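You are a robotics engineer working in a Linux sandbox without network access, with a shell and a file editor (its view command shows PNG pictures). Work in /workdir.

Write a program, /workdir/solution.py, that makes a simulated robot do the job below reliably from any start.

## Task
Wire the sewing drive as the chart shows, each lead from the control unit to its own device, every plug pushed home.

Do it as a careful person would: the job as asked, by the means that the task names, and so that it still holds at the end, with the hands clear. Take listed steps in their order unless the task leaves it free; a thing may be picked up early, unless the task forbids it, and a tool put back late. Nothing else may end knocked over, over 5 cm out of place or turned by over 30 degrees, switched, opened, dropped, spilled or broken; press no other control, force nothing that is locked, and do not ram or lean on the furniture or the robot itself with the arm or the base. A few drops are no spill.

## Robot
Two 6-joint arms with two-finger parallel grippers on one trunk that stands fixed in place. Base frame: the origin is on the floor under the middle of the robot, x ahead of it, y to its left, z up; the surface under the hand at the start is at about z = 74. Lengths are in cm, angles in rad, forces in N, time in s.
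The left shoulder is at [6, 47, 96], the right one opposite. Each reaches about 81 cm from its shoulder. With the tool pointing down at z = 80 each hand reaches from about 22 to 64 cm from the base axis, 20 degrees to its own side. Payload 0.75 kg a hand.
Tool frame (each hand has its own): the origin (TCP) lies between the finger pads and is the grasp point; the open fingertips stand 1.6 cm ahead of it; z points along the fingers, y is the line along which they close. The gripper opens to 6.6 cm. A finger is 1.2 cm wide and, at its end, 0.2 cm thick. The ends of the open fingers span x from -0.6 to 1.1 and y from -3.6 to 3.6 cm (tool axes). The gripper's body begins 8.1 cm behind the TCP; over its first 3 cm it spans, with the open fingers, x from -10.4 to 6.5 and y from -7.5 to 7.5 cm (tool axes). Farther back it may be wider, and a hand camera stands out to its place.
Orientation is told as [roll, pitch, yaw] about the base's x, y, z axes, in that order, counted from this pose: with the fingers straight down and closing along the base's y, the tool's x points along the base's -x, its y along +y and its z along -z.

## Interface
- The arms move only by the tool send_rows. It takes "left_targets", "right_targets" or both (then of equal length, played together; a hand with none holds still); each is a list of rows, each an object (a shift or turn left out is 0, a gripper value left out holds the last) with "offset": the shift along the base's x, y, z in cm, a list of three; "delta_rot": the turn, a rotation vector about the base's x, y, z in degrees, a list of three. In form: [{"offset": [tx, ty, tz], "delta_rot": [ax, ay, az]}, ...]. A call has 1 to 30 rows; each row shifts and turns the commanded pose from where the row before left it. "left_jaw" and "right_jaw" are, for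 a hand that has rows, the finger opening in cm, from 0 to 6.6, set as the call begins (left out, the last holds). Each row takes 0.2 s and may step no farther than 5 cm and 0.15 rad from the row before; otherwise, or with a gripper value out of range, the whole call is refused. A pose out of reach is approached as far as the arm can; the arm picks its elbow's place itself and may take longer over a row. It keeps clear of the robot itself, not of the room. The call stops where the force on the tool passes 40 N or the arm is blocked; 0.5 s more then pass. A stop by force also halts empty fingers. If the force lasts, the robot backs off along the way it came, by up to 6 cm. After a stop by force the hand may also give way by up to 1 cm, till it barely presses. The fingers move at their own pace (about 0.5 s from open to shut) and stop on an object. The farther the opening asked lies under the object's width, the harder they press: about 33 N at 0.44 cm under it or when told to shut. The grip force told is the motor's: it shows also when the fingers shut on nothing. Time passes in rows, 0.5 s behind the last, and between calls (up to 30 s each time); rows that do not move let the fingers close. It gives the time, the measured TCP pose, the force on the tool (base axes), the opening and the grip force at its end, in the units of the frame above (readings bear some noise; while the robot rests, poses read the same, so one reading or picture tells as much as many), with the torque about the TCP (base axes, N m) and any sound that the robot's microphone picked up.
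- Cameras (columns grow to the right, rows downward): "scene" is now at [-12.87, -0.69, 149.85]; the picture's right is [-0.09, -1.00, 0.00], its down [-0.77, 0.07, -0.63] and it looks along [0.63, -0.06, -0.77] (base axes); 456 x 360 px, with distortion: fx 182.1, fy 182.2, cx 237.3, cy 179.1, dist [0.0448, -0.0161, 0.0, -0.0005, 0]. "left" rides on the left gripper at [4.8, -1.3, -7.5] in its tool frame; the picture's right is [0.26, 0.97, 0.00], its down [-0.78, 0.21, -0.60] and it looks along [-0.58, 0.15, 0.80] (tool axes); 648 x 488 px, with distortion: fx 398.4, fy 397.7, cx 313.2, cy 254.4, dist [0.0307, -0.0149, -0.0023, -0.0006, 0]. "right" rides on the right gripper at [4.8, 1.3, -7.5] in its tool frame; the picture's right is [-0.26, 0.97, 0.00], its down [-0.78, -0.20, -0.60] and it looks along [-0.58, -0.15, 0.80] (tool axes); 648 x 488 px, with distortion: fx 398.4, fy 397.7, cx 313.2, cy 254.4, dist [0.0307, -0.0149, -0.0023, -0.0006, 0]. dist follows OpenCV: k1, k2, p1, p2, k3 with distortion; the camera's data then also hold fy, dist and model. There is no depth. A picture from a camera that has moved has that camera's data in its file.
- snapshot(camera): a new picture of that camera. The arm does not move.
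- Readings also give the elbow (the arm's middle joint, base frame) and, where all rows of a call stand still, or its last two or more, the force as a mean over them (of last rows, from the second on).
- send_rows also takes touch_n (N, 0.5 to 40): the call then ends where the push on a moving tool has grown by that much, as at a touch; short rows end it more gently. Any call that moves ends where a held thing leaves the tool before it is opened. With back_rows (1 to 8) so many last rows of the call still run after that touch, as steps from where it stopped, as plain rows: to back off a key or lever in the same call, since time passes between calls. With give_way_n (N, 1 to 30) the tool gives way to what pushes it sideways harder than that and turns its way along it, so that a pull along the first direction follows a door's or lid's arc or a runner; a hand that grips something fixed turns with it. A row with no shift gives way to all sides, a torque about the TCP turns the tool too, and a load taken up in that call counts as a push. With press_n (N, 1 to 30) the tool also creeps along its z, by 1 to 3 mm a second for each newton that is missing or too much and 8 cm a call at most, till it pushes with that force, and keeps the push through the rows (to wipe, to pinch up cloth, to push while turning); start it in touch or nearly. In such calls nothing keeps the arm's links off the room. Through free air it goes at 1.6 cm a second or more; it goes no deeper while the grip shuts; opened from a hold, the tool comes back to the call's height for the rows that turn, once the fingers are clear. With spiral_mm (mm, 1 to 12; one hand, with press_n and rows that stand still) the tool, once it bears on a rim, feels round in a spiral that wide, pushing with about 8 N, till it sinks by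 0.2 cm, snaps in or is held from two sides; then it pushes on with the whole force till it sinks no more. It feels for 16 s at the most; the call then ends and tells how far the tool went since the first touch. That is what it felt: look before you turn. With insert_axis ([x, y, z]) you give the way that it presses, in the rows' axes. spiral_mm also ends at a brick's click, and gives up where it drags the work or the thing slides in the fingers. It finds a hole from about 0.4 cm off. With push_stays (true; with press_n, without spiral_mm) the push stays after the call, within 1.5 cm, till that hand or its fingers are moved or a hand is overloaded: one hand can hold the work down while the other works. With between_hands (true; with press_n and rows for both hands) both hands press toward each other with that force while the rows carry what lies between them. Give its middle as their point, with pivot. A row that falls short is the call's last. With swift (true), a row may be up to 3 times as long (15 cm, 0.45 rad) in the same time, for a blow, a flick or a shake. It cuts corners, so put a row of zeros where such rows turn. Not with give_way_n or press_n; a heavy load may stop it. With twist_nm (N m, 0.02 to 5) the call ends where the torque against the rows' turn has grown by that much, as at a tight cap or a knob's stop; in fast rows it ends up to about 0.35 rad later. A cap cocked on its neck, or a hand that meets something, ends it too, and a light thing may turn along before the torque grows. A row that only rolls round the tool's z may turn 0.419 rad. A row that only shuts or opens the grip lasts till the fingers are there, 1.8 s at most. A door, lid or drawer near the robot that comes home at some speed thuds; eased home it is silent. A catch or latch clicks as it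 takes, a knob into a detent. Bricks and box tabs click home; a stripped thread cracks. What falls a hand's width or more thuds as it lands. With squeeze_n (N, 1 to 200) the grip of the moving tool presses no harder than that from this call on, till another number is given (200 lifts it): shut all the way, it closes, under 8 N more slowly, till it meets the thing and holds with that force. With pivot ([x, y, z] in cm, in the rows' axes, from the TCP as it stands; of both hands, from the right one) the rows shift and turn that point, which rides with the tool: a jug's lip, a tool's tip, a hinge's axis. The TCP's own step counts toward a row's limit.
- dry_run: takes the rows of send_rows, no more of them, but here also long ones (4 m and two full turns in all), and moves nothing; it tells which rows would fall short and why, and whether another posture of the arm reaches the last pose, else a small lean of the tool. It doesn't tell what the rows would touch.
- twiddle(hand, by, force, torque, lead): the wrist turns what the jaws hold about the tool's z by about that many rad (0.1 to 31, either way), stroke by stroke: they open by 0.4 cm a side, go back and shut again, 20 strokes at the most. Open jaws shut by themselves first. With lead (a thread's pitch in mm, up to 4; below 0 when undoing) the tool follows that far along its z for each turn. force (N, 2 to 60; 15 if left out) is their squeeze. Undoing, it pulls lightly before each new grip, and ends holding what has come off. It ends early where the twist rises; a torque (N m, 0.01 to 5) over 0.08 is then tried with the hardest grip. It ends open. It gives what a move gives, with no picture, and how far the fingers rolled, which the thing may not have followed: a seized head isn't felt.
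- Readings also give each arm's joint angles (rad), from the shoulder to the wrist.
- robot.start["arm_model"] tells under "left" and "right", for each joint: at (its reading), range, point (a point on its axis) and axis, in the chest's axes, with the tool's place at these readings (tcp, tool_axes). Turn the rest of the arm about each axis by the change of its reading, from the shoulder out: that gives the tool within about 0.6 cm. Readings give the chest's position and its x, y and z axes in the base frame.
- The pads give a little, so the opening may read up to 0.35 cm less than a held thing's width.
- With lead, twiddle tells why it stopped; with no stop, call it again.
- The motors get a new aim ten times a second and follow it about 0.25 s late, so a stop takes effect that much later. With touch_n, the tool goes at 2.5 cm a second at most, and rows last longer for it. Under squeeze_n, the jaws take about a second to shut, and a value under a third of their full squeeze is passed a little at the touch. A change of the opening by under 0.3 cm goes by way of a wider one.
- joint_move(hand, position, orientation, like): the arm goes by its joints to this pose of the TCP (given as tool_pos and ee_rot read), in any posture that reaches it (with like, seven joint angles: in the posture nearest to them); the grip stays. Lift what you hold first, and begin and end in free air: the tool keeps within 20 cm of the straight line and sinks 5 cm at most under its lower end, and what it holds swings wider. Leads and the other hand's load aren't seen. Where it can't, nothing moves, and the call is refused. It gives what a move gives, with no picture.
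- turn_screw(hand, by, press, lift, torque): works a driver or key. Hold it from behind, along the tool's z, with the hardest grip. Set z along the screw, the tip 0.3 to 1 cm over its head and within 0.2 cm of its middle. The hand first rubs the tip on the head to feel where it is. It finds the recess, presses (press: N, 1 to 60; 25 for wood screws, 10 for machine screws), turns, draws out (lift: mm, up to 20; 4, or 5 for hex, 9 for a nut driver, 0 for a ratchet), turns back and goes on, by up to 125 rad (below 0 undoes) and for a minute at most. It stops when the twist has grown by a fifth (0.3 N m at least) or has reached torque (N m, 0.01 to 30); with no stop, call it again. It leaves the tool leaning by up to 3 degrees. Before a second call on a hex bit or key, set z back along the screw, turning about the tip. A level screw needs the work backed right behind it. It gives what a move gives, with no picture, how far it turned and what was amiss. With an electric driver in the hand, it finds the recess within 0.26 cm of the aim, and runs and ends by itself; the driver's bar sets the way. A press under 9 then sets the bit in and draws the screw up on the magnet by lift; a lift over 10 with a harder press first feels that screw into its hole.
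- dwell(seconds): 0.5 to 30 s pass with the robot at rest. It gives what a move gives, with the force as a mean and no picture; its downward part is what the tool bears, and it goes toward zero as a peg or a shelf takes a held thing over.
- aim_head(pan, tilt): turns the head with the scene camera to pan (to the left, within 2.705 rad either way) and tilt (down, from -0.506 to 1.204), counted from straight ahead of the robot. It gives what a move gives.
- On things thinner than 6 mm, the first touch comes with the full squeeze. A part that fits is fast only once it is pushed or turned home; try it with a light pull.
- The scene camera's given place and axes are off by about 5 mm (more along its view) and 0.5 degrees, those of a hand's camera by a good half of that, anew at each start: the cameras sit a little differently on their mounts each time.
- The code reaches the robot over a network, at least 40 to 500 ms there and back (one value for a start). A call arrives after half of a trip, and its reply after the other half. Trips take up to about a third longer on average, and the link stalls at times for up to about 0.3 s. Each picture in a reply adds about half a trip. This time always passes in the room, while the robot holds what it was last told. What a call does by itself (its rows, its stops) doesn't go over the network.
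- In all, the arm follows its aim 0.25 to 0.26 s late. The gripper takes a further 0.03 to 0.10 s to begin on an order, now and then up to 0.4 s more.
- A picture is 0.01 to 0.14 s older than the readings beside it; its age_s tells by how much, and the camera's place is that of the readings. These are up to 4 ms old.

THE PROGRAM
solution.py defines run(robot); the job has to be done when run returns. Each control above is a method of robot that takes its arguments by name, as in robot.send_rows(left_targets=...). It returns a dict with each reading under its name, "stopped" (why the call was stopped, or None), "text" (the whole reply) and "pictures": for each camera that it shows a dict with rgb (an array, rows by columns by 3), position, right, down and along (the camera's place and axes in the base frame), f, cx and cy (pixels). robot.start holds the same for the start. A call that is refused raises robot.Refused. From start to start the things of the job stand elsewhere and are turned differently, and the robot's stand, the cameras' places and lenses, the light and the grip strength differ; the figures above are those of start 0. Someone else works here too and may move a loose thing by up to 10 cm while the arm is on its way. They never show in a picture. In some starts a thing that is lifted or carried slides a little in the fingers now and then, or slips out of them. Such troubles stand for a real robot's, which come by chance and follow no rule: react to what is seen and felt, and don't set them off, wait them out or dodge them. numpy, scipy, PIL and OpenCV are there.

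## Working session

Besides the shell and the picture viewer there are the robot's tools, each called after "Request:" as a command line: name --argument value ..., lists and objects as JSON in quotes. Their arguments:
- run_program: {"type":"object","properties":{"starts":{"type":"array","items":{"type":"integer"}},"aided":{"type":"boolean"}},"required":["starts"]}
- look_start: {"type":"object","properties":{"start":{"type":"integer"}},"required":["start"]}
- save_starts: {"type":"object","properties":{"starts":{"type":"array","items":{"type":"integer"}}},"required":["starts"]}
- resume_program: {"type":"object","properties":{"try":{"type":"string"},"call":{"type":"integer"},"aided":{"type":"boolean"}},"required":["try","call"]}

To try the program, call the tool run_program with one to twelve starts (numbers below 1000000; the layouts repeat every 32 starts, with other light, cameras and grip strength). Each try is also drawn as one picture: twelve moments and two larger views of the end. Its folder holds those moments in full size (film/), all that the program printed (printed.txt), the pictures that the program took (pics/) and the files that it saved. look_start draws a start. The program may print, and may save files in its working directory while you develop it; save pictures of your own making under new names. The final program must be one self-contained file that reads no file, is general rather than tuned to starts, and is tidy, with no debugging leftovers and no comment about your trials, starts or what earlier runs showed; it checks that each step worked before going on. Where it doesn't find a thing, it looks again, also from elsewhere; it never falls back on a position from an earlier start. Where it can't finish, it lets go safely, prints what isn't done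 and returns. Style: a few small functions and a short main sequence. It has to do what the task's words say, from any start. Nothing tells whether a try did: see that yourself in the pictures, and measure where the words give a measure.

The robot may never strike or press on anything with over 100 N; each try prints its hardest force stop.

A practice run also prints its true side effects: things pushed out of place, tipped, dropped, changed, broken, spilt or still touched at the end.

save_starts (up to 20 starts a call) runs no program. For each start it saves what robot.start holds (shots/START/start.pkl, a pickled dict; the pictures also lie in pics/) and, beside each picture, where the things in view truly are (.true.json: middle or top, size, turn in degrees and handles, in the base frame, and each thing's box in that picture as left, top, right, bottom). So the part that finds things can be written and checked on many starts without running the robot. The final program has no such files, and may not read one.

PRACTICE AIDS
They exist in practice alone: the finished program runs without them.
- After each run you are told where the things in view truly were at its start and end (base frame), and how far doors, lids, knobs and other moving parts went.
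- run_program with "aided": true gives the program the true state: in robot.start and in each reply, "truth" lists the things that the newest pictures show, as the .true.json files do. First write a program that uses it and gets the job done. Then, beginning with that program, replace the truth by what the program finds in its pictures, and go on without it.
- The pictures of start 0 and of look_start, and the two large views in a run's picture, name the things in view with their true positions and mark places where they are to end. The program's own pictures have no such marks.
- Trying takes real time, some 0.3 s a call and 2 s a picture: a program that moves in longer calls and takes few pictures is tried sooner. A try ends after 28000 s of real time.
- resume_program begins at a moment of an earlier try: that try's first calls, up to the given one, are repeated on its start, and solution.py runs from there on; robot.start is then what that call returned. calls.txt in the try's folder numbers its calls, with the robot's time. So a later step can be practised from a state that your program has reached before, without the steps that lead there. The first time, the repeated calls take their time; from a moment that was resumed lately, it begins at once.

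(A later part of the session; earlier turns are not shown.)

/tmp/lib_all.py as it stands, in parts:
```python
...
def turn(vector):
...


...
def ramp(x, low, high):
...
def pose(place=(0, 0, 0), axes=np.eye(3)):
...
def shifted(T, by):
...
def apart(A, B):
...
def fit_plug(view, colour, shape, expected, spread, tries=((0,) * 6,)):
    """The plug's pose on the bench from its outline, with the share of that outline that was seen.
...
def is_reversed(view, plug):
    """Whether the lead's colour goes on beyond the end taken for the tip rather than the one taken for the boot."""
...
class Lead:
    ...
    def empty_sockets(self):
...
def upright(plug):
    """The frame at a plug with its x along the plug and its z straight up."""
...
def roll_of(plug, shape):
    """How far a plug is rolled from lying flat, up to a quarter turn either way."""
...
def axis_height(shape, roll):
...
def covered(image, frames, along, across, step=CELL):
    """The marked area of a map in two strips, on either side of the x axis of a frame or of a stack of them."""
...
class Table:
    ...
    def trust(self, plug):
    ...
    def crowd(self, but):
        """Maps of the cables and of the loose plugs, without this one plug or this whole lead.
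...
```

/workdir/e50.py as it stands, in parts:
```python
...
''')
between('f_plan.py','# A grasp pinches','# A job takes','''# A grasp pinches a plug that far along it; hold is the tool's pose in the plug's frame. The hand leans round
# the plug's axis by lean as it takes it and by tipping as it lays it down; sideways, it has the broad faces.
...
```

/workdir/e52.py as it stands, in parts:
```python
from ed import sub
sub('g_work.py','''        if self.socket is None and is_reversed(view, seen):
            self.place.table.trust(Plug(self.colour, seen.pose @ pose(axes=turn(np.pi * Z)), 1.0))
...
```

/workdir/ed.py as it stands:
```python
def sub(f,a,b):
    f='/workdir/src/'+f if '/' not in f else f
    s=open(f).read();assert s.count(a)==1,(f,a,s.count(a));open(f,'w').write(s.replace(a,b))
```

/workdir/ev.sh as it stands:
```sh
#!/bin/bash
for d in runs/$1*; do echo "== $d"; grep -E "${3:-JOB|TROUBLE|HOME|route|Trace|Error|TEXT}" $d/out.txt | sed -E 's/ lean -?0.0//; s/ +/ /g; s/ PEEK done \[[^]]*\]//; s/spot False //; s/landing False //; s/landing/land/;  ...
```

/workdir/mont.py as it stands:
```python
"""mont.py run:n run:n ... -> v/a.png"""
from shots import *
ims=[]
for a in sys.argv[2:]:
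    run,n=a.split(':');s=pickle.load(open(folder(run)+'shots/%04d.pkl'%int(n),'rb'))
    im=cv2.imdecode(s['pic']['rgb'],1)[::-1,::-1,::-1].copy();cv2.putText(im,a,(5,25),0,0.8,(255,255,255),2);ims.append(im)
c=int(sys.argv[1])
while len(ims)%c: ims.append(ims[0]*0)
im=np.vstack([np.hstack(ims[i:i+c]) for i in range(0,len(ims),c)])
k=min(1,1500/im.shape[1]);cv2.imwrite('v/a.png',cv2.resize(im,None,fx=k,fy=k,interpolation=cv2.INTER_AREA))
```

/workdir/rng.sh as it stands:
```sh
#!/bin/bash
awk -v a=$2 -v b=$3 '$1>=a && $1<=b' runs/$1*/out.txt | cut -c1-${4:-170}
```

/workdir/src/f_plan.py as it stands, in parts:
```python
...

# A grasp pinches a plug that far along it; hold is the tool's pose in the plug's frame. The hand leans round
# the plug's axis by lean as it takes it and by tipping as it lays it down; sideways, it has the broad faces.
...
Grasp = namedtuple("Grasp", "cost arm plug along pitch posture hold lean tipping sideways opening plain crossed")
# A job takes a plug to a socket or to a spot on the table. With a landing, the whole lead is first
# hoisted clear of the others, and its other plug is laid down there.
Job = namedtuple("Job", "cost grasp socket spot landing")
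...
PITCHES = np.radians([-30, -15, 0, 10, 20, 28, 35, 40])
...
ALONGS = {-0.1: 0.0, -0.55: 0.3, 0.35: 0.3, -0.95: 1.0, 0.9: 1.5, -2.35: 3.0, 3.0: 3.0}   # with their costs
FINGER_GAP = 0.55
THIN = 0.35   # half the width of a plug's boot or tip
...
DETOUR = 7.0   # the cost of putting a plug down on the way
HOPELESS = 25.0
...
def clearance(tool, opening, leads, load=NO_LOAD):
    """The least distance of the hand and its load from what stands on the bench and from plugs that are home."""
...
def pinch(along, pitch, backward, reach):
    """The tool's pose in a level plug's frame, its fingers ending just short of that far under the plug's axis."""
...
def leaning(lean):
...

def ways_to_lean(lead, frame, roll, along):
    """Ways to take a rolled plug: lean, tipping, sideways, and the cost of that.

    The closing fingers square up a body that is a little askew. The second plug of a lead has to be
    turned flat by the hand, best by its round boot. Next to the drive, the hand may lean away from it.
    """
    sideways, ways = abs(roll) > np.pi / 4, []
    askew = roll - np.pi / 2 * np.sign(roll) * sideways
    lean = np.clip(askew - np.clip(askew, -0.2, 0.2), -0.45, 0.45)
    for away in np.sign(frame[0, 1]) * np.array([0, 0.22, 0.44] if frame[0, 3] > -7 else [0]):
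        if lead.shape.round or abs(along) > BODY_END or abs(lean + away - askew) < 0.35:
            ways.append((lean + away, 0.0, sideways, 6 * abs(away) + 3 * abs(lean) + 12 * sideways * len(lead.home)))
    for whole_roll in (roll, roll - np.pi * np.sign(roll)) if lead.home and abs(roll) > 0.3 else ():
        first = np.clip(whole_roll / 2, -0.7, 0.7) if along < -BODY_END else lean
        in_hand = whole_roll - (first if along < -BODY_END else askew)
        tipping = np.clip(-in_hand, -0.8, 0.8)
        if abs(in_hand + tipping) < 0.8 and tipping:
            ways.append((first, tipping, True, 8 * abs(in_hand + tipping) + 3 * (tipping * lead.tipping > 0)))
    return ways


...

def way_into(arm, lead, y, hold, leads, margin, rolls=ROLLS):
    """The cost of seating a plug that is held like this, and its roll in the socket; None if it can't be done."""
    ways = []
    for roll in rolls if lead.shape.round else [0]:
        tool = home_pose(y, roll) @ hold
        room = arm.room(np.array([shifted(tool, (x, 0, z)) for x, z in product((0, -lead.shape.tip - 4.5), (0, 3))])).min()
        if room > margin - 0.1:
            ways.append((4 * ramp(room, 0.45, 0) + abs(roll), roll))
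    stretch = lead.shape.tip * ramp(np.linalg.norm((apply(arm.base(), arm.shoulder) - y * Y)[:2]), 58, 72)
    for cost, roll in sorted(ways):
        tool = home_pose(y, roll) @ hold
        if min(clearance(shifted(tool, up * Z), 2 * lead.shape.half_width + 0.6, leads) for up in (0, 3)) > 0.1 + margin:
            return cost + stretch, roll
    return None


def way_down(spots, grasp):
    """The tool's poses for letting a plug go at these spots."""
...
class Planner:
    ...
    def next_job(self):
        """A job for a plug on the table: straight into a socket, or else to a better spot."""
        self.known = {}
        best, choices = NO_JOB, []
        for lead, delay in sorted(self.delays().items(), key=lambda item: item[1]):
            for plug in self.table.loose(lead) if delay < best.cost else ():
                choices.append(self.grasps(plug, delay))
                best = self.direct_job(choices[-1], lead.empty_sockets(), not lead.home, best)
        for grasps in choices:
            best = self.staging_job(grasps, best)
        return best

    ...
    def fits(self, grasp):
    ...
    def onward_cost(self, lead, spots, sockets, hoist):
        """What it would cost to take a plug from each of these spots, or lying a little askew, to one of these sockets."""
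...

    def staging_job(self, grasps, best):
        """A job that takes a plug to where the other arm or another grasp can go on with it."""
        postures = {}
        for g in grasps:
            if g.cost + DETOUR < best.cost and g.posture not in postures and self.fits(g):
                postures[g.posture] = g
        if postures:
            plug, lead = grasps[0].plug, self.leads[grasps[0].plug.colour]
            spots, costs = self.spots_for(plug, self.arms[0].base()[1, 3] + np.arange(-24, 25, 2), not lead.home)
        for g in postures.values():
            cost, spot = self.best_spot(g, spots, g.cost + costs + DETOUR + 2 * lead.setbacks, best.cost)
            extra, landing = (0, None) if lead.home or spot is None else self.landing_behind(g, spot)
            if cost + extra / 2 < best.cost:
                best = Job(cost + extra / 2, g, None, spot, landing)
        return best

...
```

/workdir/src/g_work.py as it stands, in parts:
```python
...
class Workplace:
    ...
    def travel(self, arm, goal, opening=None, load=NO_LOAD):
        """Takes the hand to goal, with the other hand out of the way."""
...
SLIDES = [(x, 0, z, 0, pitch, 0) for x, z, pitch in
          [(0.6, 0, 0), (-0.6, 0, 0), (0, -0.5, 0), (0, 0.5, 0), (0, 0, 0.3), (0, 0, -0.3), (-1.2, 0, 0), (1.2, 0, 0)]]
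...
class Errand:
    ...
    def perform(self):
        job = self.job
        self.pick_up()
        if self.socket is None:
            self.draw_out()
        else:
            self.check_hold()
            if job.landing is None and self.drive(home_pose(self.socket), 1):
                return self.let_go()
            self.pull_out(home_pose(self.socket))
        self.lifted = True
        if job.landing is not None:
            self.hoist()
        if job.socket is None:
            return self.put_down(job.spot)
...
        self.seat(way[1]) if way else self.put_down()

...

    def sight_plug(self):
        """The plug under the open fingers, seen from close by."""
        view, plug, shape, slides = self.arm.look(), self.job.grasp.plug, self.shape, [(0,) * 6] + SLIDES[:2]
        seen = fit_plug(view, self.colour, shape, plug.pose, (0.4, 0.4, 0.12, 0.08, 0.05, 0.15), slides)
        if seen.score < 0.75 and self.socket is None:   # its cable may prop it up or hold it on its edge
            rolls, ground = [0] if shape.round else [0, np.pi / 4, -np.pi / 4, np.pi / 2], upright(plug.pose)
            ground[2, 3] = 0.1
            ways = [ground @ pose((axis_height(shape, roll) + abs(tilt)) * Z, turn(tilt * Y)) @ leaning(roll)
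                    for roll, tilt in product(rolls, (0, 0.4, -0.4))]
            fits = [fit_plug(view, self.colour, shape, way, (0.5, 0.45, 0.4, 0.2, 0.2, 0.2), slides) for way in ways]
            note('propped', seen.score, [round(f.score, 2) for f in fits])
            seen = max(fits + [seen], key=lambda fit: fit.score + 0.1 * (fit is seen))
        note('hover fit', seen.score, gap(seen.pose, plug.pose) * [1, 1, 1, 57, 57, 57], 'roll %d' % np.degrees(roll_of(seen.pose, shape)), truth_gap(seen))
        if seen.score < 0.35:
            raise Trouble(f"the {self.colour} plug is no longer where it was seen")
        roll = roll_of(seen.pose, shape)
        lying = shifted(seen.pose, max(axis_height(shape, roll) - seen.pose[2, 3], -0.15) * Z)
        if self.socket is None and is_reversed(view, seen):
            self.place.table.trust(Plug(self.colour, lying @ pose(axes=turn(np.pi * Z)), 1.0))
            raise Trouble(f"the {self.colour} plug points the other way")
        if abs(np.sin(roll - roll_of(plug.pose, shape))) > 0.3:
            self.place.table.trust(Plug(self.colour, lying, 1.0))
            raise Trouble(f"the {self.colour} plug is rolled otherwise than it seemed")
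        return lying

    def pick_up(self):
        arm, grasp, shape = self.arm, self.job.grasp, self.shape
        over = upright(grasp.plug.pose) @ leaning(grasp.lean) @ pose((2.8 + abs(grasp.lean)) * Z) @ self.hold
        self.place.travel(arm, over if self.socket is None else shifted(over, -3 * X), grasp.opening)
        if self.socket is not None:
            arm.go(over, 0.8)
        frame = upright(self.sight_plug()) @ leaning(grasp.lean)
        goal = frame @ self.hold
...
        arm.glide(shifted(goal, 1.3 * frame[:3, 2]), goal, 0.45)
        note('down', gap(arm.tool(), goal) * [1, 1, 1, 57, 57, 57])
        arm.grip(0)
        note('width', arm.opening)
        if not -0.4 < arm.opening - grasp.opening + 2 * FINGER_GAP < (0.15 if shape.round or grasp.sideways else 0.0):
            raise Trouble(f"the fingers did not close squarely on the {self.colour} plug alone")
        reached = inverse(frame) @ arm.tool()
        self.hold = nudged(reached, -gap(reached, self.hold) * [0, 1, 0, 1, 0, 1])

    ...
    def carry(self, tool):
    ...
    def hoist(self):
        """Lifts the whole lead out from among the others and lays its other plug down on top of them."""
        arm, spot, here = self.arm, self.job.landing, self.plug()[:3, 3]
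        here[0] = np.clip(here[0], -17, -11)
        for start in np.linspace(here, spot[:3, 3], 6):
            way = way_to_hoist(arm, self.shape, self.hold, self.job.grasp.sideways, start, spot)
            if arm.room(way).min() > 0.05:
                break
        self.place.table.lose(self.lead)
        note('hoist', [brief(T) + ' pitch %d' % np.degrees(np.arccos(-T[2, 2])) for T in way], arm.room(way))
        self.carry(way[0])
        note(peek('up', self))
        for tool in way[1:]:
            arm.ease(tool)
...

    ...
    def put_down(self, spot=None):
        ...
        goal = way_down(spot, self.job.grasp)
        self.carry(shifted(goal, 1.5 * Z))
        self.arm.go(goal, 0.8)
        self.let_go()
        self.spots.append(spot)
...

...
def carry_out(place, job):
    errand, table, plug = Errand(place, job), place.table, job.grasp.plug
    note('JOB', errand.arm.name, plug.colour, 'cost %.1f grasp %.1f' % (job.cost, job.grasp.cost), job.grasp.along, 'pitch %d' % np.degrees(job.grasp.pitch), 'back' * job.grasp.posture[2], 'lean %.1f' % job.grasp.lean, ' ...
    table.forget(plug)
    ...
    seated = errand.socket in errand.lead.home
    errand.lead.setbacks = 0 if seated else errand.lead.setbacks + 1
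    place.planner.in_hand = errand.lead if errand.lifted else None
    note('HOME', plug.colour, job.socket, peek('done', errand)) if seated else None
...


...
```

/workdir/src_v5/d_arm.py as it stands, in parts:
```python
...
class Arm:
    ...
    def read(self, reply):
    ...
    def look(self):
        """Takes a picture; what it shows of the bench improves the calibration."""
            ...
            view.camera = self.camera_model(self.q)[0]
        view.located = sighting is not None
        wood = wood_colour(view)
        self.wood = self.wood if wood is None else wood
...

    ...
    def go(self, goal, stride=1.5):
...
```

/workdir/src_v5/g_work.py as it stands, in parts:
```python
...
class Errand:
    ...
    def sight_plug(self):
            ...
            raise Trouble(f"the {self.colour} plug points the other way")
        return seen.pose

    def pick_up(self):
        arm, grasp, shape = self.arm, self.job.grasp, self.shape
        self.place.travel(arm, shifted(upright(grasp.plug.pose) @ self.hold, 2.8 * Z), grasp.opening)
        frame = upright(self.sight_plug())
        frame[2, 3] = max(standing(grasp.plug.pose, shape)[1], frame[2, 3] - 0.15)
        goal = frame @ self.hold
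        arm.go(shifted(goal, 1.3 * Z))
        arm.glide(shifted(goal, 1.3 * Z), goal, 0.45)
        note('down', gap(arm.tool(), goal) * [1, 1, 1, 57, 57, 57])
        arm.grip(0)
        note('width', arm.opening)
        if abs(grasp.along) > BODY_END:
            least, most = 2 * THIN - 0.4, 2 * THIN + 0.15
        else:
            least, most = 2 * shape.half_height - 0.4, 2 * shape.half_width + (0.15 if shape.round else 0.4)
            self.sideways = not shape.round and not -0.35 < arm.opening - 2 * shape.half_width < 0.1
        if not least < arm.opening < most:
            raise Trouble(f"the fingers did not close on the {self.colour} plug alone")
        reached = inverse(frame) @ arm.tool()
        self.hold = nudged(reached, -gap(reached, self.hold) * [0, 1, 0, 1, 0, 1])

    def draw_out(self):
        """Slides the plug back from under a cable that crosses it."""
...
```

Request:
run_program --starts '[3,7,5]' --aided true

```text
start 3: the program ran to its end; ended at 595 s after 312 calls; force stops 0; side effects: none; picture: runs/025_start3/film.png
truly, at the start (base frame, cm): yellow lead middle [48.4, -23.1, 74.3]; yellow plug middle [46.0, -36.6, 74.7], turned 172.0 degrees; yellow plug middle [49.7, -37.1, 74.7], turned 172.0 degrees; red lead middle [32.1, -34.4, 74.3]; red plug middle [28.6, -21.9, 74.7], turned 7.0 degrees; red plug middle [32.4, -21.5, 74.7], turned 7.0 degrees; blue lead middle [47.3, 29.6, 74.3]; blue plug middle [41.0, 18.0, 74.7], turned 160.0 degrees; blue plug middle [44.6, 16.7, 74.7], turned 160.0 degrees; green lead middle [38.7, 26.7, 74.3]; green plug middle [36.2, 39.8, 74.7], turned 15.0 degrees; green plug middle [39.9, 40.8, 74.7], turned 15.0 degrees; white lead middle [36.2, -6.9, 74.3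]; white plug middle [28.8, 3.7, 74.7], turned 26.0 degrees; white plug middle [32.3, 5.4, 74.7], turned 26.0 degrees
truly, at the end (base frame, cm): yellow lead middle [48.2, -23.0, 74.3]; yellow plug middle [46.0, -36.4, 74.7], turned 176.0 degrees; yellow plug middle [49.7, -37.1, 74.7], turned 172.0 degrees; red lead middle [32.1, -34.4, 74.3]; red plug middle [28.6, -21.9, 74.7], turned 7.0 degrees; red plug middle [32.4, -21.5, 74.7], turned 7.0 degrees; blue lead middle [44.5, -15.8, 76.2]; blue plug middle [51.1, -22.0, 77.2], turned -91.0 degrees; blue plug middle [51.1, -2.0, 77.2], turned -89.0 degrees; green lead middle [38.4, 26.8, 74.3]; green plug middle [36.2, 39.8, 74.7], turned 15.0 degrees; green plug middle [39.9, 40.8, 74.7], turned 15.0 degrees; white lead middle [36.0, -7.0, 74.3]; white plug middle [28.8, 3.7, 74.7], turned 27.0 degrees; white plug middle [32.2, 5.3, 74.7], turned 17.0 degrees; wiring chart middle [69.9, -6.5, 87.3], turned -90.0 degrees
the blue plug is rolled otherwise than it seemed
the fingers did not close squarely on the blue plug alone
the fingers did not close squarely on the blue plug alone
the fingers did not close squarely on the blue plug alone
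the fingers did not close squarely on the blue plug alone
the fingers did not close squarely on the blue plug alone
the fingers did not close squarely on the blue plug alone
the fingers did not close squarely on the blue plug alone
the fingers did not close squarely on the blue plug alone
the fingers did not close squarely on the blue plug alone
the fingers did not close squarely on the blue plug alone

start 7: the program ran to its end; ended at 312 s after 166 calls; force stops 0; side effects: none; picture: runs/025_start7/film.png
truly, at the start (base frame, cm): yellow lead middle [33.3, -14.6, 74.3]; yellow plug middle [40.5, -26.7, 74.7], turned -142.0 degrees; yellow plug middle [43.3, -24.2, 74.7], turned -142.0 degrees; red lead middle [31.9, -26.5, 74.3]; red plug middle [24.3, -16.1, 74.7], turned 28.0 degrees; red plug middle [27.6, -14.3, 74.7], turned 28.0 degrees; blue lead middle [38.1, 35.9, 74.4]; blue plug middle [39.9, 25.5, 74.7], turned -155.0 degrees; blue plug middle [43.3, 27.1, 74.7], turned -155.0 degrees; green lead middle [33.4, 32.4, 74.3]; green plug middle [32.7, 46.4, 74.7], turned -5.0 degrees; green plug middle [36.5, 46.1, 74.7], turned -5.0 degrees; white lead middle [33.3, -4.4, 74.4]; white plug middle [30.4, 8.1, 74.7], turned 9.0 degrees; white plug middle [33.7, 8.6, 74.7], turned 5.0 degrees; wiring chart middle [64.1, -4.6, 87.3], turned -88.0 degrees
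truly, at the end (base frame, cm): yellow lead middle [33.2, -14.8, 74.3]; yellow plug middle [40.5, -26.7, 74.7], turned -142.0 degrees; yellow plug middle [43.3, -24.3, 74.7], turned -137.0 degrees; red lead middle [32.0, -26.4, 74.3]; red plug middle [24.3, -16.1, 74.7], turned 28.0 degrees; red plug middle [27.7, -14.3, 74.7], turned 31.0 degrees; blue lead middle [37.8, -8.7, 77.6]; blue plug middle [46.1, -17.0, 77.2], turned -90.0 degrees; blue plug middle [46.1, 3.0, 77.2], turned 90.0 degrees; green lead middle [39.0, 30.8, 74.3]; green plug middle [33.2, 43.6, 74.7], turned 18.0 degrees; green plug middle [37.5, 44.6, 74.7], turned 12.0 degrees; white lead middle [33.3, -4.4, 74.4]; white plug middle [30.4, 8.1, 74.7], turned 8.0 degrees; white plug middle [33.7, 8.6, 74.7], turned 4.0 degrees; wiring chart middle [64.1, -4.6, 87.3], turned -88.0 degrees
the fingers did not close squarely on the blue plug alone

start 5: the program ran to its end; ended at 758 s after 371 calls; force stops 0; side effects: none; picture: runs/025_start5/film.png
truly, at the start (base frame, cm): yellow lead middle [42.6, -25.7, 74.3]; yellow plug middle [40.6, -39.5, 74.7], turned 180.0 degrees; yellow plug middle [44.4, -39.5, 74.7], turned 179.0 degrees; red lead middle [37.0, -22.9, 74.3]; red plug middle [38.1, -10.1, 74.7], turned -13.0 degrees; red plug middle [41.7, -10.9, 74.7], turned -16.0 degrees; blue lead middle [42.2, 19.9, 74.3]; blue plug middle [45.8, 7.3, 74.7], turned -156.0 degrees; blue plug middle [49.3, 8.8, 74.7], turned -156.0 degrees; green lead middle [43.8, 32.4, 74.3]; green plug middle [38.3, 45.2, 74.7], turned 16.0 degrees; green plug middle [42.0, 46.2, 74.7], turned 16.0 degrees; white lead middle [33.3, -12.7, 74.3]; white plug middle [30.2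, -1.0, 74.7], turned 22.0 degrees; white plug middle [33.7, 0.4, 74.7], turned 22.0 degrees; wiring chart middle [69.9, -6.5, 87.3], turned -90.0 degrees
truly, at the end (base frame, cm): yellow lead middle [44.3, -25.8, 74.3]; yellow plug middle [40.6, -39.5, 74.7], turned -180.0 degrees; yellow plug middle [44.3, -39.5, 74.7], turned 173.0 degrees; red lead middle [36.6, -23.0, 74.3]; red plug middle [39.5, -11.0, 74.7], turned -19.0 degrees; red plug middle [41.7, -10.9, 74.7], turned -16.0 degrees; blue lead middle [45.4, -13.2, 76.4]; blue plug middle [51.1, -2.0, 77.2], turned 91.0 degrees; blue plug middle [51.1, -21.9, 77.1], turned -91.0 degrees; green lead middle [43.9, 32.4, 74.3]; green plug middle [38.3, 45.2, 74.7], turned 16.0 degrees; green plug middle [42.0, 46.2, 74.7], turned 16.0 degrees; white lead middle [32.0, -12.9, 74.3]; white plug middle [30.1, -0.9, 74.7], turned 20.0 degrees; white plug middle [31.4, 0.0, 74.7], turned 22.0 degrees; wiring chart middle [69.9, -6.5, 87.3], turned -90.0 degrees
the blue plug points the other way
the blue plug is rolled otherwise than it seemed
the blue plug is rolled otherwise than it seemed
```

```bash
cd /workdir; ./ev.sh 025 175 "JOB|TROUBLE|HOME|route|Trace|hover fit|no grasp|width|TEXT" | sed -E 's/hover fit ([0-9.]+) \[[^]]*\]/hover \1/; s/ vs truth.*//; s/cost 0.0 grasp [0-9.]+//' | awk '/hover|width/{printf " |%s", substr($0,index($0," "));next}{printf "\n%s",$0}'
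```

```text
== runs/025_start3
48 JOB left blue cost 12.2 grasp 0.3 -0.10 pitch 35 from (-7.9 18.9 y -109) spot (-10.5 -2.1 y 0) land (-10.0 18.0 y 88) to None | hover 0.91 roll 0 | width 1.91
75 JOB right blue cost 5.7 grasp 3.2 0.35 pitch 40 from (-12.7 -4.6 y -29) land (-12.0 -30.0 y -95) to 0.00 | hover 0.90 roll 19
77 TROUBLE the blue plug is rolled otherwise than it seemed
83 JOB right blue cost 8.7 grasp 6.1 -0.10 pitch 35 lean 0.1 from (-12.8 -4.5 1.0 yaw -29) roll 19 land (-12.0 -30.0 y -95) to 0.00 | hover 0.94 roll 18 | width 1.97
128 HOME blue 0.00 b(-13.5 -29.9 0.7 y-69 t90) b(-1.4 0.0 3.2 y-1 t90)
130 JOB right blue  -2.35 pitch 20 lean -0.4 tip 0.8 side from (-13.6 -29.7 y -69) spot (-13.6 -29.7 y -69) to None | hover 0.93 roll 0 | width 0.34
148 JOB right blue  -2.35 pitch 0 lean -0.4 tip 0.8 side from (-9.9 -21.3 y -90) spot (-9.9 -21.3 y -90) to None | hover 0.78 roll 0 | width 0.02
155 TROUBLE the fingers did not close squarely on the blue plug alone
161 JOB right blue  -2.35 pitch 0 lean -0.4 tip 0.8 side from (-9.6 -21.0 y -100) spot (-9.6 -21.0 y -100) to None | hover 0.71 roll 0 | width 0.00
168 TROUBLE the fingers did not close squarely on the blue plug alone
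174 JOB right blue  -2.35 pitch 0 lean -0.4 tip 0.8 side from (-9.3 -20.8 y -109) spot (-9.3 -20.8 y -109) to None | hover 0.76 roll 0 | width 0.00
181 TROUBLE the fingers did not close squarely on the blue plug alone
187 JOB right blue  -2.35 pitch 0 lean -0.4 tip 0.8 side from (-9.1 -21.0 y -109) spot (-9.1 -21.0 y -109) to None | hover 0.74 roll 0 | width 0.00
194 TROUBLE the fingers did not close squarely on the blue plug alone
200 JOB right blue  -2.35 pitch 0 lean -0.4 tip 0.8 crossed side from (-8.7 -20.8 y -109) spot (-8.7 -20.8 y -109) to None | hover 0.72 roll 0 | width 0.01
207 TROUBLE the fingers did not close squarely on the blue plug alone
213 JOB right blue  -2.35 pitch 0 lean -0.4 tip 0.8 crossed side from (-8.8 -21.0 y -120) spot (-8.8 -21.0 y -120) to None | hover 0.76 roll 0 | width 0.00
220 TROUBLE the fingers did not close squarely on the blue plug alone
226 JOB right blue  -2.35 pitch 0 lean -0.4 tip 0.8 crossed side from (-9.0 -21.0 y -120) spot (-9.0 -21.0 y -120) to None | hover 0.77 roll 0 | width 0.00
233 TROUBLE the fingers did not close squarely on the blue plug alone
239 JOB right blue  -2.35 pitch 0 lean -0.4 tip 0.8 crossed side from (-9.6 -21.3 y -109) spot (-9.6 -21.3 y -109) to None | hover 0.76 roll 0 | width 0.00
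246 TROUBLE the fingers did not close squarely on the blue plug alone
252 JOB right blue  -2.35 pitch 0 lean -0.4 tip 0.8 side from (-9.3 -21.3 y -109) spot (-9.3 -21.3 y -109) to None | hover 0.74 roll 0 | width 0.00
259 TROUBLE the fingers did not close squarely on the blue plug alone
265 JOB right blue cost 4.8 grasp 4.8 -0.10 pitch 10 from (-8.8 -21.4 y -109) to -20.00 | hover 0.73 roll 0 | width 2.28
272 TROUBLE the fingers did not close squarely on the blue plug alone
278 JOB right blue cost 6.1 grasp 6.1 -0.55 pitch 0 from (-8.8 -21.9 y -109) to -20.00 | hover 0.73 roll 1 | width 1.92
312 HOME blue -20.00 b(-1.4 -20.0 3.2 y-1 t91) b(-1.4 0.0 3.2 y1 t90)
== runs/025_start5
39 JOB left blue cost 12.4 grasp 0.1 -0.10 pitch 20 from (-6.7 9.5 y -60) spot (-13.5 -1.9 y 0) land (-14.5 20.0 y 92) to None | hover 0.90 roll 0 | width 1.89
64 JOB left blue cost 14.2 grasp 0.1 -0.10 pitch 20 side from (-13.5 -1.5 1.0 yaw -50) roll -90 spot (-13.5 -1.9 y 0) land (-14.5 30.0 y 91) to None | hover 0.93 roll -89 | width 1.30
83 TEXT heard: thud
94 JOB left blue cost 17.7 grasp 0.1 -0.10 pitch 20 from (-9.6 9.5 y -29) spot (-13.5 -1.9 y 0) land (-10.0 18.0 y 80) to None | hover 0.97 roll 0 | width 1.88
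122 JOB right blue cost 7.0 grasp 3.0 -0.10 pitch 10 crossed from (-13.6 -1.2 y 29) land (-14.5 -48.0 y -72) to -20.00 | hover 0.87 roll 0 | width 1.87
162 HOME blue -20.00 b(-1.4 -19.9 3.2 y-180 t89) b(-12.9 -41.5 0.7 y118 t90)
no grasp
no grasp
no grasp
no grasp
164 JOB right blue cost 8.4 grasp 6.6 -0.95 pitch 35 from (-13.0 -41.4 y 119) to 0.00 | hover 0.73 roll 0
166 TROUBLE the blue plug points the other way
175 JOB right blue cost 18.3 grasp 5.5 0.90 pitch 20 back from (-12.9 -41.3 y -61) roll 0 spot (-15.0 -1.9 y 119) to None | hover 0.72 roll 0 | width 1.88
190 JOB right blue cost 4.7 grasp 2.7 -0.10 pitch 35 from (-15.3 0.2 y 149) to 0.00 | hover 0.95 roll -78
193 TROUBLE the blue plug is rolled otherwise than it seemed
200 JOB right blue cost 5.9 grasp 0.3 -0.10 pitch 10 from (-1.5 -20.0 3.2 yaw 0) land (-14.5 0.0 y 76) to -20.00 | hover 0.86 roll 0 | width 1.91
214 TEXT heard: pop
250 HOME blue -20.00 b(-1.4 -20.0 3.2 y-180 t90) b(-17.6 -5.4 1.2 y87 t90)
252 JOB right blue cost 4.3 grasp 2.4 -0.10 pitch 40 crossed from (-17.7 -5.7 y 90) to 0.00 | hover 0.90 roll -64
254 TROUBLE the blue plug is rolled otherwise than it seemed
260 JOB right blue cost 6.0 grasp 1.8 -0.10 pitch 40 from (-1.5 -20.0 3.2 yaw 0) land (-17.0 -32.0 y -104) to 0.00 | hover 0.90 roll 0 | width 1.91
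278 TEXT heard: pop
317 HOME blue 0.00 b(-1.4 0.0 3.2 y-180 t90) b(-18.3 -31.9 1.0 y59 t90)
321 JOB right blue cost 15.1 grasp 6.2 -0.10 pitch 20 tip -0.8 side from (-18.3 -31.8 1.0 yaw -100) roll -90 spot (-15.0 -1.9 y 150) to None | hover 0.95 roll 89 | width 1.27
335 JOB right blue cost 4.6 grasp 4.6 -0.55 pitch 10 crossed from (-17.1 -5.1 y -160) to -20.00 | hover 0.86 roll 16 | width 1.91
371 HOME blue -20.00 b(-1.4 0.0 3.2 y-179 t90) b(-1.4 -19.9 3.1 y-1 t92)
== runs/025_start7
39 JOB left blue cost 14.2 grasp 0.4 -0.10 pitch 40 from (-7.6 22.7 y -60) spot (-9.0 -6.6 y 0) land (-12.0 14.0 y 98) to None | hover 0.95 roll 0 | width 1.88
69 JOB right blue cost 5.3 grasp 0.3 -0.10 pitch 10 from (-9.0 -6.4 y 10) land (-12.0 -46.0 y -67) to -20.00 | hover 0.91 roll 0 | width 1.87
114 HOME blue -20.00 b(-1.0 -16.3 3.2 y0 t90) b(-13.7 -38.0 0.7 y97 t90)
116 JOB right blue  -2.35 pitch -29 back lean 0.4 tip -0.8 crossed side from (-13.3 -42.0 y -80) spot (-13.3 -42.0 y -80) to None | hover 0.94 roll -2 | width 0.22
123 TROUBLE the fingers did not close squarely on the blue plug alone
no grasp
no grasp
no grasp
no grasp
129 JOB right blue cost 3.3 grasp 0.4 -0.10 pitch 40 from (-13.0 -42.0 y -80) to 0.00 | hover 0.92 roll 0 | width 1.89
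166 HOME blue 0.00 b(-1.0 -16.3 3.2 y0 t90) b(-0.3 3.7 3.2 y-180 t91)
```

```bash
cd /workdir && ./rng.sh 025_start3 128 285 160 | grep -E "hover|propped|down|width" | head -24; python mont.py 3 025_start3:132 025_start3:150 025_start3:163 025_start3:215 025_start3:267 025_start3:280
```

```text
132 hover fit 0.93 [ 0.04  0.03  0.01  1.16 -0.05  0.52] roll 0 vs truth [-0.09  0.03  0.01] pitch 1.1 yaw -0.5
136 down [-0.08 -0.07 -0.04  0.02 -0.03 -0.39]
137 width 0.34
137 put down (-13.6 -29.7 0.7 yaw -69)
150 hover fit 0.78 [ 0.04 -0.05 -0.03  0.44  0.24  3.48] roll 0 vs truth [-0.    0.   -0.03] pitch 0.5 yaw 0.5
154 down [ 0.16  0.16  0.4   0.26 -0.23  0.1 ]
155 width 0.02
163 propped 0.71 [np.float64(0.71), np.float64(0.39), np.float64(0.67), np.float64(0.38), np.float64(0.33), np.float64(0.32), np.float64(0.39), np.float64(0.12)
163 hover fit 0.71 [ 0.01  0.04 -0.06  1.15  0.5  -3.2 ] roll 0 vs truth [ 0.    0.03 -0.06] pitch 1.0 yaw -0.2
167 down [ 0.32  0.15  0.34 -0.04 -0.58 -0.8 ]
168 width 0.00
176 hover fit 0.76 [ 0.09  0.03 -0.02  0.78  0.36  3.23] roll 0 vs truth [ 0.06  0.02 -0.02] pitch 0.6 yaw 0.2
180 down [ 0.26  0.02  0.43  0.27 -0.39 -0.22]
181 width 0.00
189 propped 0.74 [np.float64(0.75), np.float64(0.4), np.float64(0.71), np.float64(0.36), np.float64(0.16), np.float64(0.26), np.float64(0.21), np.float64(0.18),
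189 hover fit 0.74 [ 0.01  0.05 -0.05  0.82  0.21 -1.58] roll 0 vs truth [ 0.01 -0.05 -0.05] pitch 0.7 yaw 0.4
193 down [ 0.26  0.07  0.41  0.11 -0.39 -0.47]
194 width 0.00
202 propped 0.72 [np.float64(0.72), np.float64(0.4), np.float64(0.66), np.float64(0.36), np.float64(0.09), np.float64(0.31), np.float64(0.33), np.float64(0.18),
202 hover fit 0.72 [-0.14 -0.08 -0.04  0.93  0.2  -1.58] roll 0 vs truth [-0.01 -0.05 -0.04] pitch 0.8 yaw -0.6
206 down [ 0.26  0.06  0.35 -0.11 -0.49 -0.7 ]
207 width 0.01
215 hover fit 0.76 [-0.08 -0.01 -0.04  1.21 -0.38  3.26] roll 0 vs truth [ 0.07 -0.02 -0.04] pitch 2.3 yaw 0.3
219 down [ 0.27 -0.02  0.36 -0.11 -0.39 -0.53]
```

View /workdir/v/a.png

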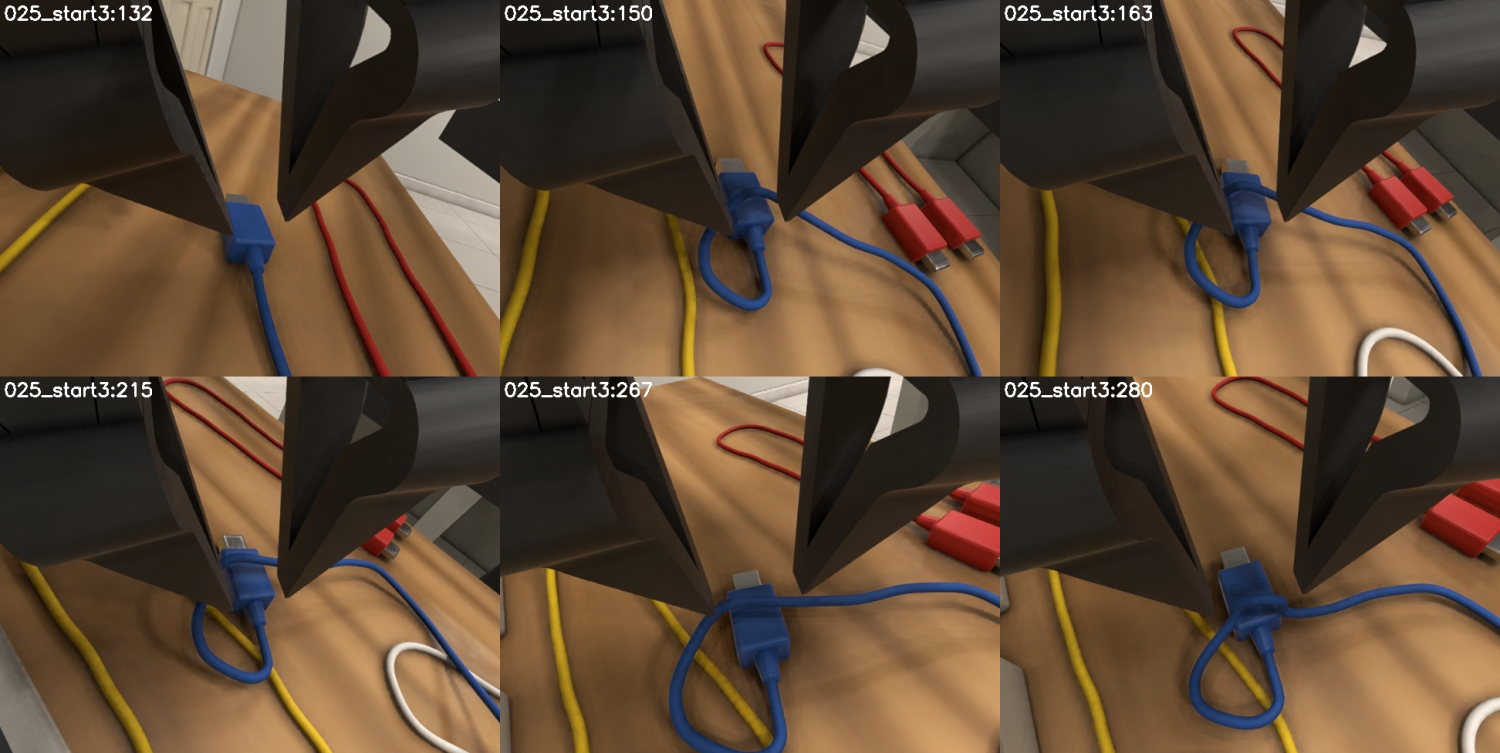

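```bash
cd /workdir && cat > e53.py <<'E'
from ed import sub
def between(f,a,b,new):
    f='/workdir/src/'+f;s=open(f).read();i=s.index(a);j=s.index(b,i);open(f,'w').write(s[:i]+new+s[j:])
between('f_plan.py','# A grasp pinches','# A job takes','''# A grasp pinches a plug that far along it; hold is the tool's pose in the plug's frame. The hand leans round the
# plug's axis by lean as it takes it. A plug that lies on its side is tipped toward lying flat as it is let go.
# A plain grasp serves for plugging in; crossed tells of a cable over the plug ahead of the fingers.
Grasp = namedtuple("Grasp", "cost arm plug along pitch posture hold lean tipping opening plain crossed")
''')
between('f_plan.py','def ways_to_lean','def way_into','''def ways_to_lean(lead, frame, roll, on_body):
    """Ways to take a plug that is rolled like this: lean, tipping and their cost.

    The closing fingers square up a body that is a little askew. Next to the drive, the hand may lean away from it.
    """
    side = np.sign(roll) * (abs(roll) > np.pi / 4)
    askew = roll - side * np.pi / 2
    lean = np.clip(askew - np.clip(askew, -0.2, 0.2), -0.45, 0.45)
    aways = np.sign(frame[0, 1]) * np.array([0, 0.22, 0.44] if frame[0, 3] > -7 else [0])
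    return [(lean + away, tipping, 6 * abs(away) + 3 * abs(lean) + 4 * max(tipping * -askew, 0) + 3 * (tipping * lead.tipping > 0))
            for away, tipping in product(aways, (0.8, -0.8) if side else (0.0,))
            if lead.shape.round or not on_body or abs(lean + away - askew) < 0.35]


def ways_to_grasp(arm, plug, table, failed):
    """Grasps on the body, the boot or the tip."""
    lead, frame, (cables, others) = table.leads[plug.colour], upright(plug.pose), table.crowd(plug)
    shape, roll = lead.shape, roll_of(plug.pose, lead.shape)
    tried = [g for g in failed if g.plug.colour == plug.colour and apart(g.plug.pose, plug.pose) < 2.5]
    for along in [a for a in ALONGS if a < BODY_END + shape.tip - 1]:
        crossed = covered(cables, frame, (along, BODY_END + shape.tip + 0.5), (0, shape.half_width + 0.5)) > 0.4
        for lean, tipping, cost in ways_to_lean(lead, frame, roll, abs(along) < BODY_END):
            inner = THIN if abs(along) > BODY_END else shape.half_height if tipping else shape.half_width
            reach = axis_height(shape, roll) - (inner + FINGER_GAP + 0.1) * abs(np.sin(lean))
            beside = (inner + 0.15, inner + FINGER_GAP + 0.5)
            cost += ALONGS[along] + 6 * covered(cables, frame, (along - 0.85, along + 0.85), beside) + 2 * crossed
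            cost += 6 * ramp(plug.score, 0.7, 0.45)
            for pitch, backward in product(PITCHES, (False, True)) if reach > 0.3 else ():
                hold = pinch(along, pitch, backward, min(reach, shape.half_width if tipping else shape.half_height))
                room, overhang = arm.room(frame @ leaning(lean) @ hold), 2.2 * np.sin(pitch) * (1 if backward else -1)
                if room > 0.02 and (along > -BODY_END or overhang < 0.1):
                    extra = 12 * covered(others, frame, (along - 0.8 + min(overhang, 0), along + 0.8 + max(overhang, 0)), beside)
                    extra += 4 * ramp(room, 0.3, 0) + 1.5 * abs(pitch - 0.4)
                    extra += sum(1 + 2 * (g.along == along) + (g.pitch == pitch) + (g.arm is arm) for g in tried)
                    plain = not (backward or tipping) and reach > 0.45 and pitch >= 0 and -1 < along < 0.5
                    yield Grasp(cost + extra, arm, plug, along, pitch, (arm.name, pitch, backward, lean, tipping),
                                hold, lean, tipping, 2 * (inner + FINGER_GAP), plain, crossed)


''')
sub('f_plan.py','lead.shape.half_height)), self.leads' if False else 'grasp.sideways)','bool(grasp.tipping))')
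sub('f_plan.py','''            best = self.staging_job(grasps, best)
''','''            best = self.staging_job(grasps, self.tipping_job(grasps, best))
''')
sub('f_plan.py','''    def staging_job(self''','''    def tipping_job(self, grasps, best):
        """A job that tips a plug off its side where it lies."""
        grasps = [g for g in grasps if g.tipping]
        if grasps:
            lead = self.leads[grasps[0].plug.colour]
            spot = shifted(upright(grasps[0].plug.pose), -0.4 * Z)
            onward = min(self.onward_cost(lead, spot[None], lead.empty_sockets(), not lead.home)[0], DETOUR + 2)
        for g in grasps:
            tool = way_down(spot, g)
            cost = g.cost + onward + 3 + 2 * HOPELESS * ramp(g.arm.room(tool), 0.12, 0.0)
            if cost < best.cost and self.fits(g) and clearance(tool, 3, self.leads) > 0.35:
                best = Job(cost, g._replace(crossed=False), None, spot, None)
        return best

    def staging_job(self''')
sub('g_work.py','self.hold, self.job.grasp.sideways, start','self.hold, bool(self.job.grasp.tipping), start')
sub('g_work.py','grasp.sideways else 0.0','grasp.tipping else 0.0')
sub('g_work.py',", 'side' * int(job.grasp.sideways)","")
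sub('g_work.py','''        self.carry(shifted(goal, 1.5 * Z))
        self.arm.go(goal, 0.8)
''','''        if apart(spot, self.plug()) > 2:
            self.carry(shifted(goal, 1.5 * Z))
        else:
            self.arm.go(shifted(self.arm.tool(), 0.6 * Z))
        self.arm.go(goal, 0.8)
''')
sub('g_work.py','''        self.pick_up()
        if self.socket is None:
''','''        lying = self.hover()
        if lying is None:
            return
        self.pick_up(lying)
        if self.socket is None:
''')
between('g_work.py','    def sight_plug','        seen = fit_plug(view, self.colour, shape, plug.pose','''    def sight_plug(self, view):
        """The plug under the open fingers, seen from close by."""
        plug, shape, slides = self.job.grasp.plug, self.shape, [(0,) * 6] + SLIDES[:2]
''')
between('g_work.py','        roll = roll_of(seen.pose, shape)\n','        goal = frame @ self.hold','''        return seen

    def hover(self):
        """Brings the fingers over the plug and tells its pose; None if it lies so that the job has to be planned anew."""
        arm, grasp, shape = self.arm, self.job.grasp, self.shape
        over = upright(grasp.plug.pose) @ leaning(grasp.lean) @ pose((2.8 + abs(grasp.lean)) * Z) @ self.hold
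        self.place.travel(arm, over if self.socket is None else shifted(over, -3 * X), grasp.opening)
        if self.socket is not None:
            arm.go(over, 0.8)
        view = arm.look()
        seen = self.sight_plug(view)
        roll = roll_of(seen.pose, shape)
        lying = shifted(seen.pose, max(axis_height(shape, roll) - seen.pose[2, 3], -0.15) * Z)
        backward = self.socket is None and is_reversed(view, seen)
        if backward or abs(np.sin(roll - roll_of(grasp.plug.pose, shape))) > 0.3:
            self.place.table.trust(Plug(self.colour, lying @ pose(axes=turn(np.pi * backward * Z)), 1.0))
            note('TROUBLE replan', 'reversed' if backward else 'rolled')
            return None
        return lying

    def pick_up(self, lying):
        arm, grasp, shape = self.arm, self.job.grasp, self.shape
        frame = upright(lying) @ leaning(grasp.lean)
''')
sub('g_work.py','errand.lead.setbacks + 1\n','errand.lead.setbacks + (1 if errand.lifted else 0.6)\n')
sub('g_work.py','place.planner.in_hand = errand.lead if errand.lifted else None','place.planner.in_hand = errand.lead if errand.lifted else place.planner.in_hand')
sub('g_work.py',"[round(f.score, 2) for f in fits]","np.array([f.score for f in fits])")
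sub('d_arm.py','''        view.located = sighting is not None
''','''        note(setattr(view, 'located', sighting is not None)) if False else setattr(view, 'located', sighting is not None)
''')
E
python e53.py && sed -n '/^class Errand/,/def draw_out/p' src/g_work.py | cut -c1-170
```

```text
class Errand:
    """One job under way. hold is the tool's pose in the frame of the plug between the fingers."""

    def __init__(self, place, job):
        self.place, self.job, self.arm = place, job, job.grasp.arm
        self.lead = place.leads[job.grasp.plug.colour]
        self.colour, self.shape = self.lead.colour, self.lead.shape
        self.hold = job.grasp.hold
        _, y, z = job.grasp.plug.pose[:3, 3]
        # The socket in which the plug's tip sticks, if any.
        self.socket = min(self.lead.sockets, key=lambda s: abs(s - y)) if z > SOCKET_Z - 0.7 else None
        self.lifted = self.latched = False
        self.spots = []   # where plugs were laid down

    def perform(self):
        job = self.job
        lying = self.hover()
        if lying is None:
            return
        self.pick_up(lying)
        if self.socket is None:
            self.draw_out()
        else:
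            self.check_hold()
            if job.landing is None and self.drive(home_pose(self.socket), 1):
                return self.let_go()
            self.pull_out(home_pose(self.socket))
        self.lifted = True
        if job.landing is not None:
            self.hoist()
        if job.socket is None:
            return self.put_down(job.spot)
        way = way_into(self.arm, self.lead, job.socket, self.hold, self.place.leads, 0.0)
        self.seat(way[1]) if way else self.put_down()

    def plug(self):
        return self.arm.tool() @ inverse(self.hold)

    def sight_plug(self, view):
        """The plug under the open fingers, seen from close by."""
        plug, shape, slides = self.job.grasp.plug, self.shape, [(0,) * 6] + SLIDES[:2]
        seen = fit_plug(view, self.colour, shape, plug.pose, (0.4, 0.4, 0.12, 0.08, 0.05, 0.15), slides)
        if seen.score < 0.75 and self.socket is None:   # its cable may prop it up or hold it on its edge
            rolls, ground = [0] if shape.round else [0, np.pi / 4, -np.pi / 4, np.pi / 2], upright(plug.pose)
            ground[2, 3] = 0.1
            ways = [ground @ pose((axis_height(shape, roll) + abs(tilt)) * Z, turn(tilt * Y)) @ leaning(roll)
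                    for roll, tilt in product(rolls, (0, 0.4, -0.4))]
            fits = [fit_plug(view, self.colour, shape, way, (0.5, 0.45, 0.4, 0.2, 0.2, 0.2), slides) for way in ways]
            note('propped', seen.score, np.array([f.score for f in fits]))
            seen = max(fits + [seen], key=lambda fit: fit.score + 0.1 * (fit is seen))
        note('hover fit', seen.score, gap(seen.pose, plug.pose) * [1, 1, 1, 57, 57, 57], 'roll %d' % np.degrees(roll_of(seen.pose, shape)), truth_gap(seen))
        if seen.score < 0.35:
            raise Trouble(f"the {self.colour} plug is no longer where it was seen")
        return seen

    def hover(self):
        """Brings the fingers over the plug and tells its pose; None if it lies so that the job has to be planned anew."""
        arm, grasp, shape = self.arm, self.job.grasp, self.shape
        over = upright(grasp.plug.pose) @ leaning(grasp.lean) @ pose((2.8 + abs(grasp.lean)) * Z) @ self.hold
        self.place.travel(arm, over if self.socket is None else shifted(over, -3 * X), grasp.opening)
        if self.socket is not None:
            arm.go(over, 0.8)
        view = arm.look()
        seen = self.sight_plug(view)
        roll = roll_of(seen.pose, shape)
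        lying = shifted(seen.pose, max(axis_height(shape, roll) - seen.pose[2, 3], -0.15) * Z)
        backward = self.socket is None and is_reversed(view, seen)
        if backward or abs(np.sin(roll - roll_of(grasp.plug.pose, shape))) > 0.3:
            self.place.table.trust(Plug(self.colour, lying @ pose(axes=turn(np.pi * backward * Z)), 1.0))
            note('TROUBLE replan', 'reversed' if backward else 'rolled')
            return None
        return lying

    def pick_up(self, lying):
        arm, grasp, shape = self.arm, self.job.grasp, self.shape
        frame = upright(lying) @ leaning(grasp.lean)
        goal = frame @ self.hold
        arm.go(shifted(goal, 1.3 * frame[:3, 2]))
        arm.glide(shifted(goal, 1.3 * frame[:3, 2]), goal, 0.45)
        note('down', gap(arm.tool(), goal) * [1, 1, 1, 57, 57, 57])
        arm.grip(0)
        note('width', arm.opening)
        if not -0.4 < arm.opening - grasp.opening + 2 * FINGER_GAP < (0.15 if shape.round or grasp.tipping else 0.0):
            raise Trouble(f"the fingers did not close squarely on the {self.colour} plug alone")
        reached = inverse(frame) @ arm.tool()
        self.hold = nudged(reached, -gap(reached, self.hold) * [0, 1, 0, 1, 0, 1])

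    def draw_out(self):
```

```bash
cd /workdir && for r in 024_start3 022_start2 022_start7; do grep -B7 "awkward" runs/$r/out.txt | grep -E "JOB|hold fit|down|awk|width" | cut -c1-165; grep -B22 "awkward" runs/$r/out.txt | grep JOB | cut -c1-120; done
```

```text
84 down [ 0.06  0.01  0.2  -0.08 -0.17  0.13]
85 width 1.93
95 hold fit True 0.85 [-0.41  0.01 -0.04  0.79  1.21 -0.65] vs truth [-0.13  0.05  0.05] pitch 0.1 yaw -0.0 1.92
95 TROUBLE the blue plug sits too awkwardly in the fingers
77 JOB right blue cost 5.0 grasp 2.5 0.35 pitch 40  lean 0.0    from (-12.6 -4.6 0.7 yaw -29)  spot False landing (-12.0
86 down [ 0.2   0.28  0.41  0.61 -0.54 -0.16]
87 width 1.40
96 hold fit False 0.67 [-0.33  0.01 -0.01  0.17 -1.95  0.14] vs truth [ 0.17  0.01 -0.04] pitch -2.9 yaw 2.0 1.37
96 TROUBLE the white plug sits too awkwardly in the fingers
79 JOB right white cost 16.0 grasp 14.5 -0.10 pitch 28  lean -0.0   from (-21.4 7.1 0.8 yaw 100) spot False landing (-14
411 down [ 0.    0.06  0.12  0.44 -0.03 -0.12]
412 width 1.46
414 hold fit True 0.56 [-0.31  0.03  0.3  -0.1  -1.28  0.73] vs truth [ 0.49  3.92 -0.06] pitch -2.9 yaw -2.9 1.46
414 TROUBLE the white plug sits too awkwardly in the fingers
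405 JOB right white cost 2.8 grasp 2.7 0.35 pitch 28  lean -0.0   from (-3.4 -6.7 0.8 yaw 50) spot False landing False t
```

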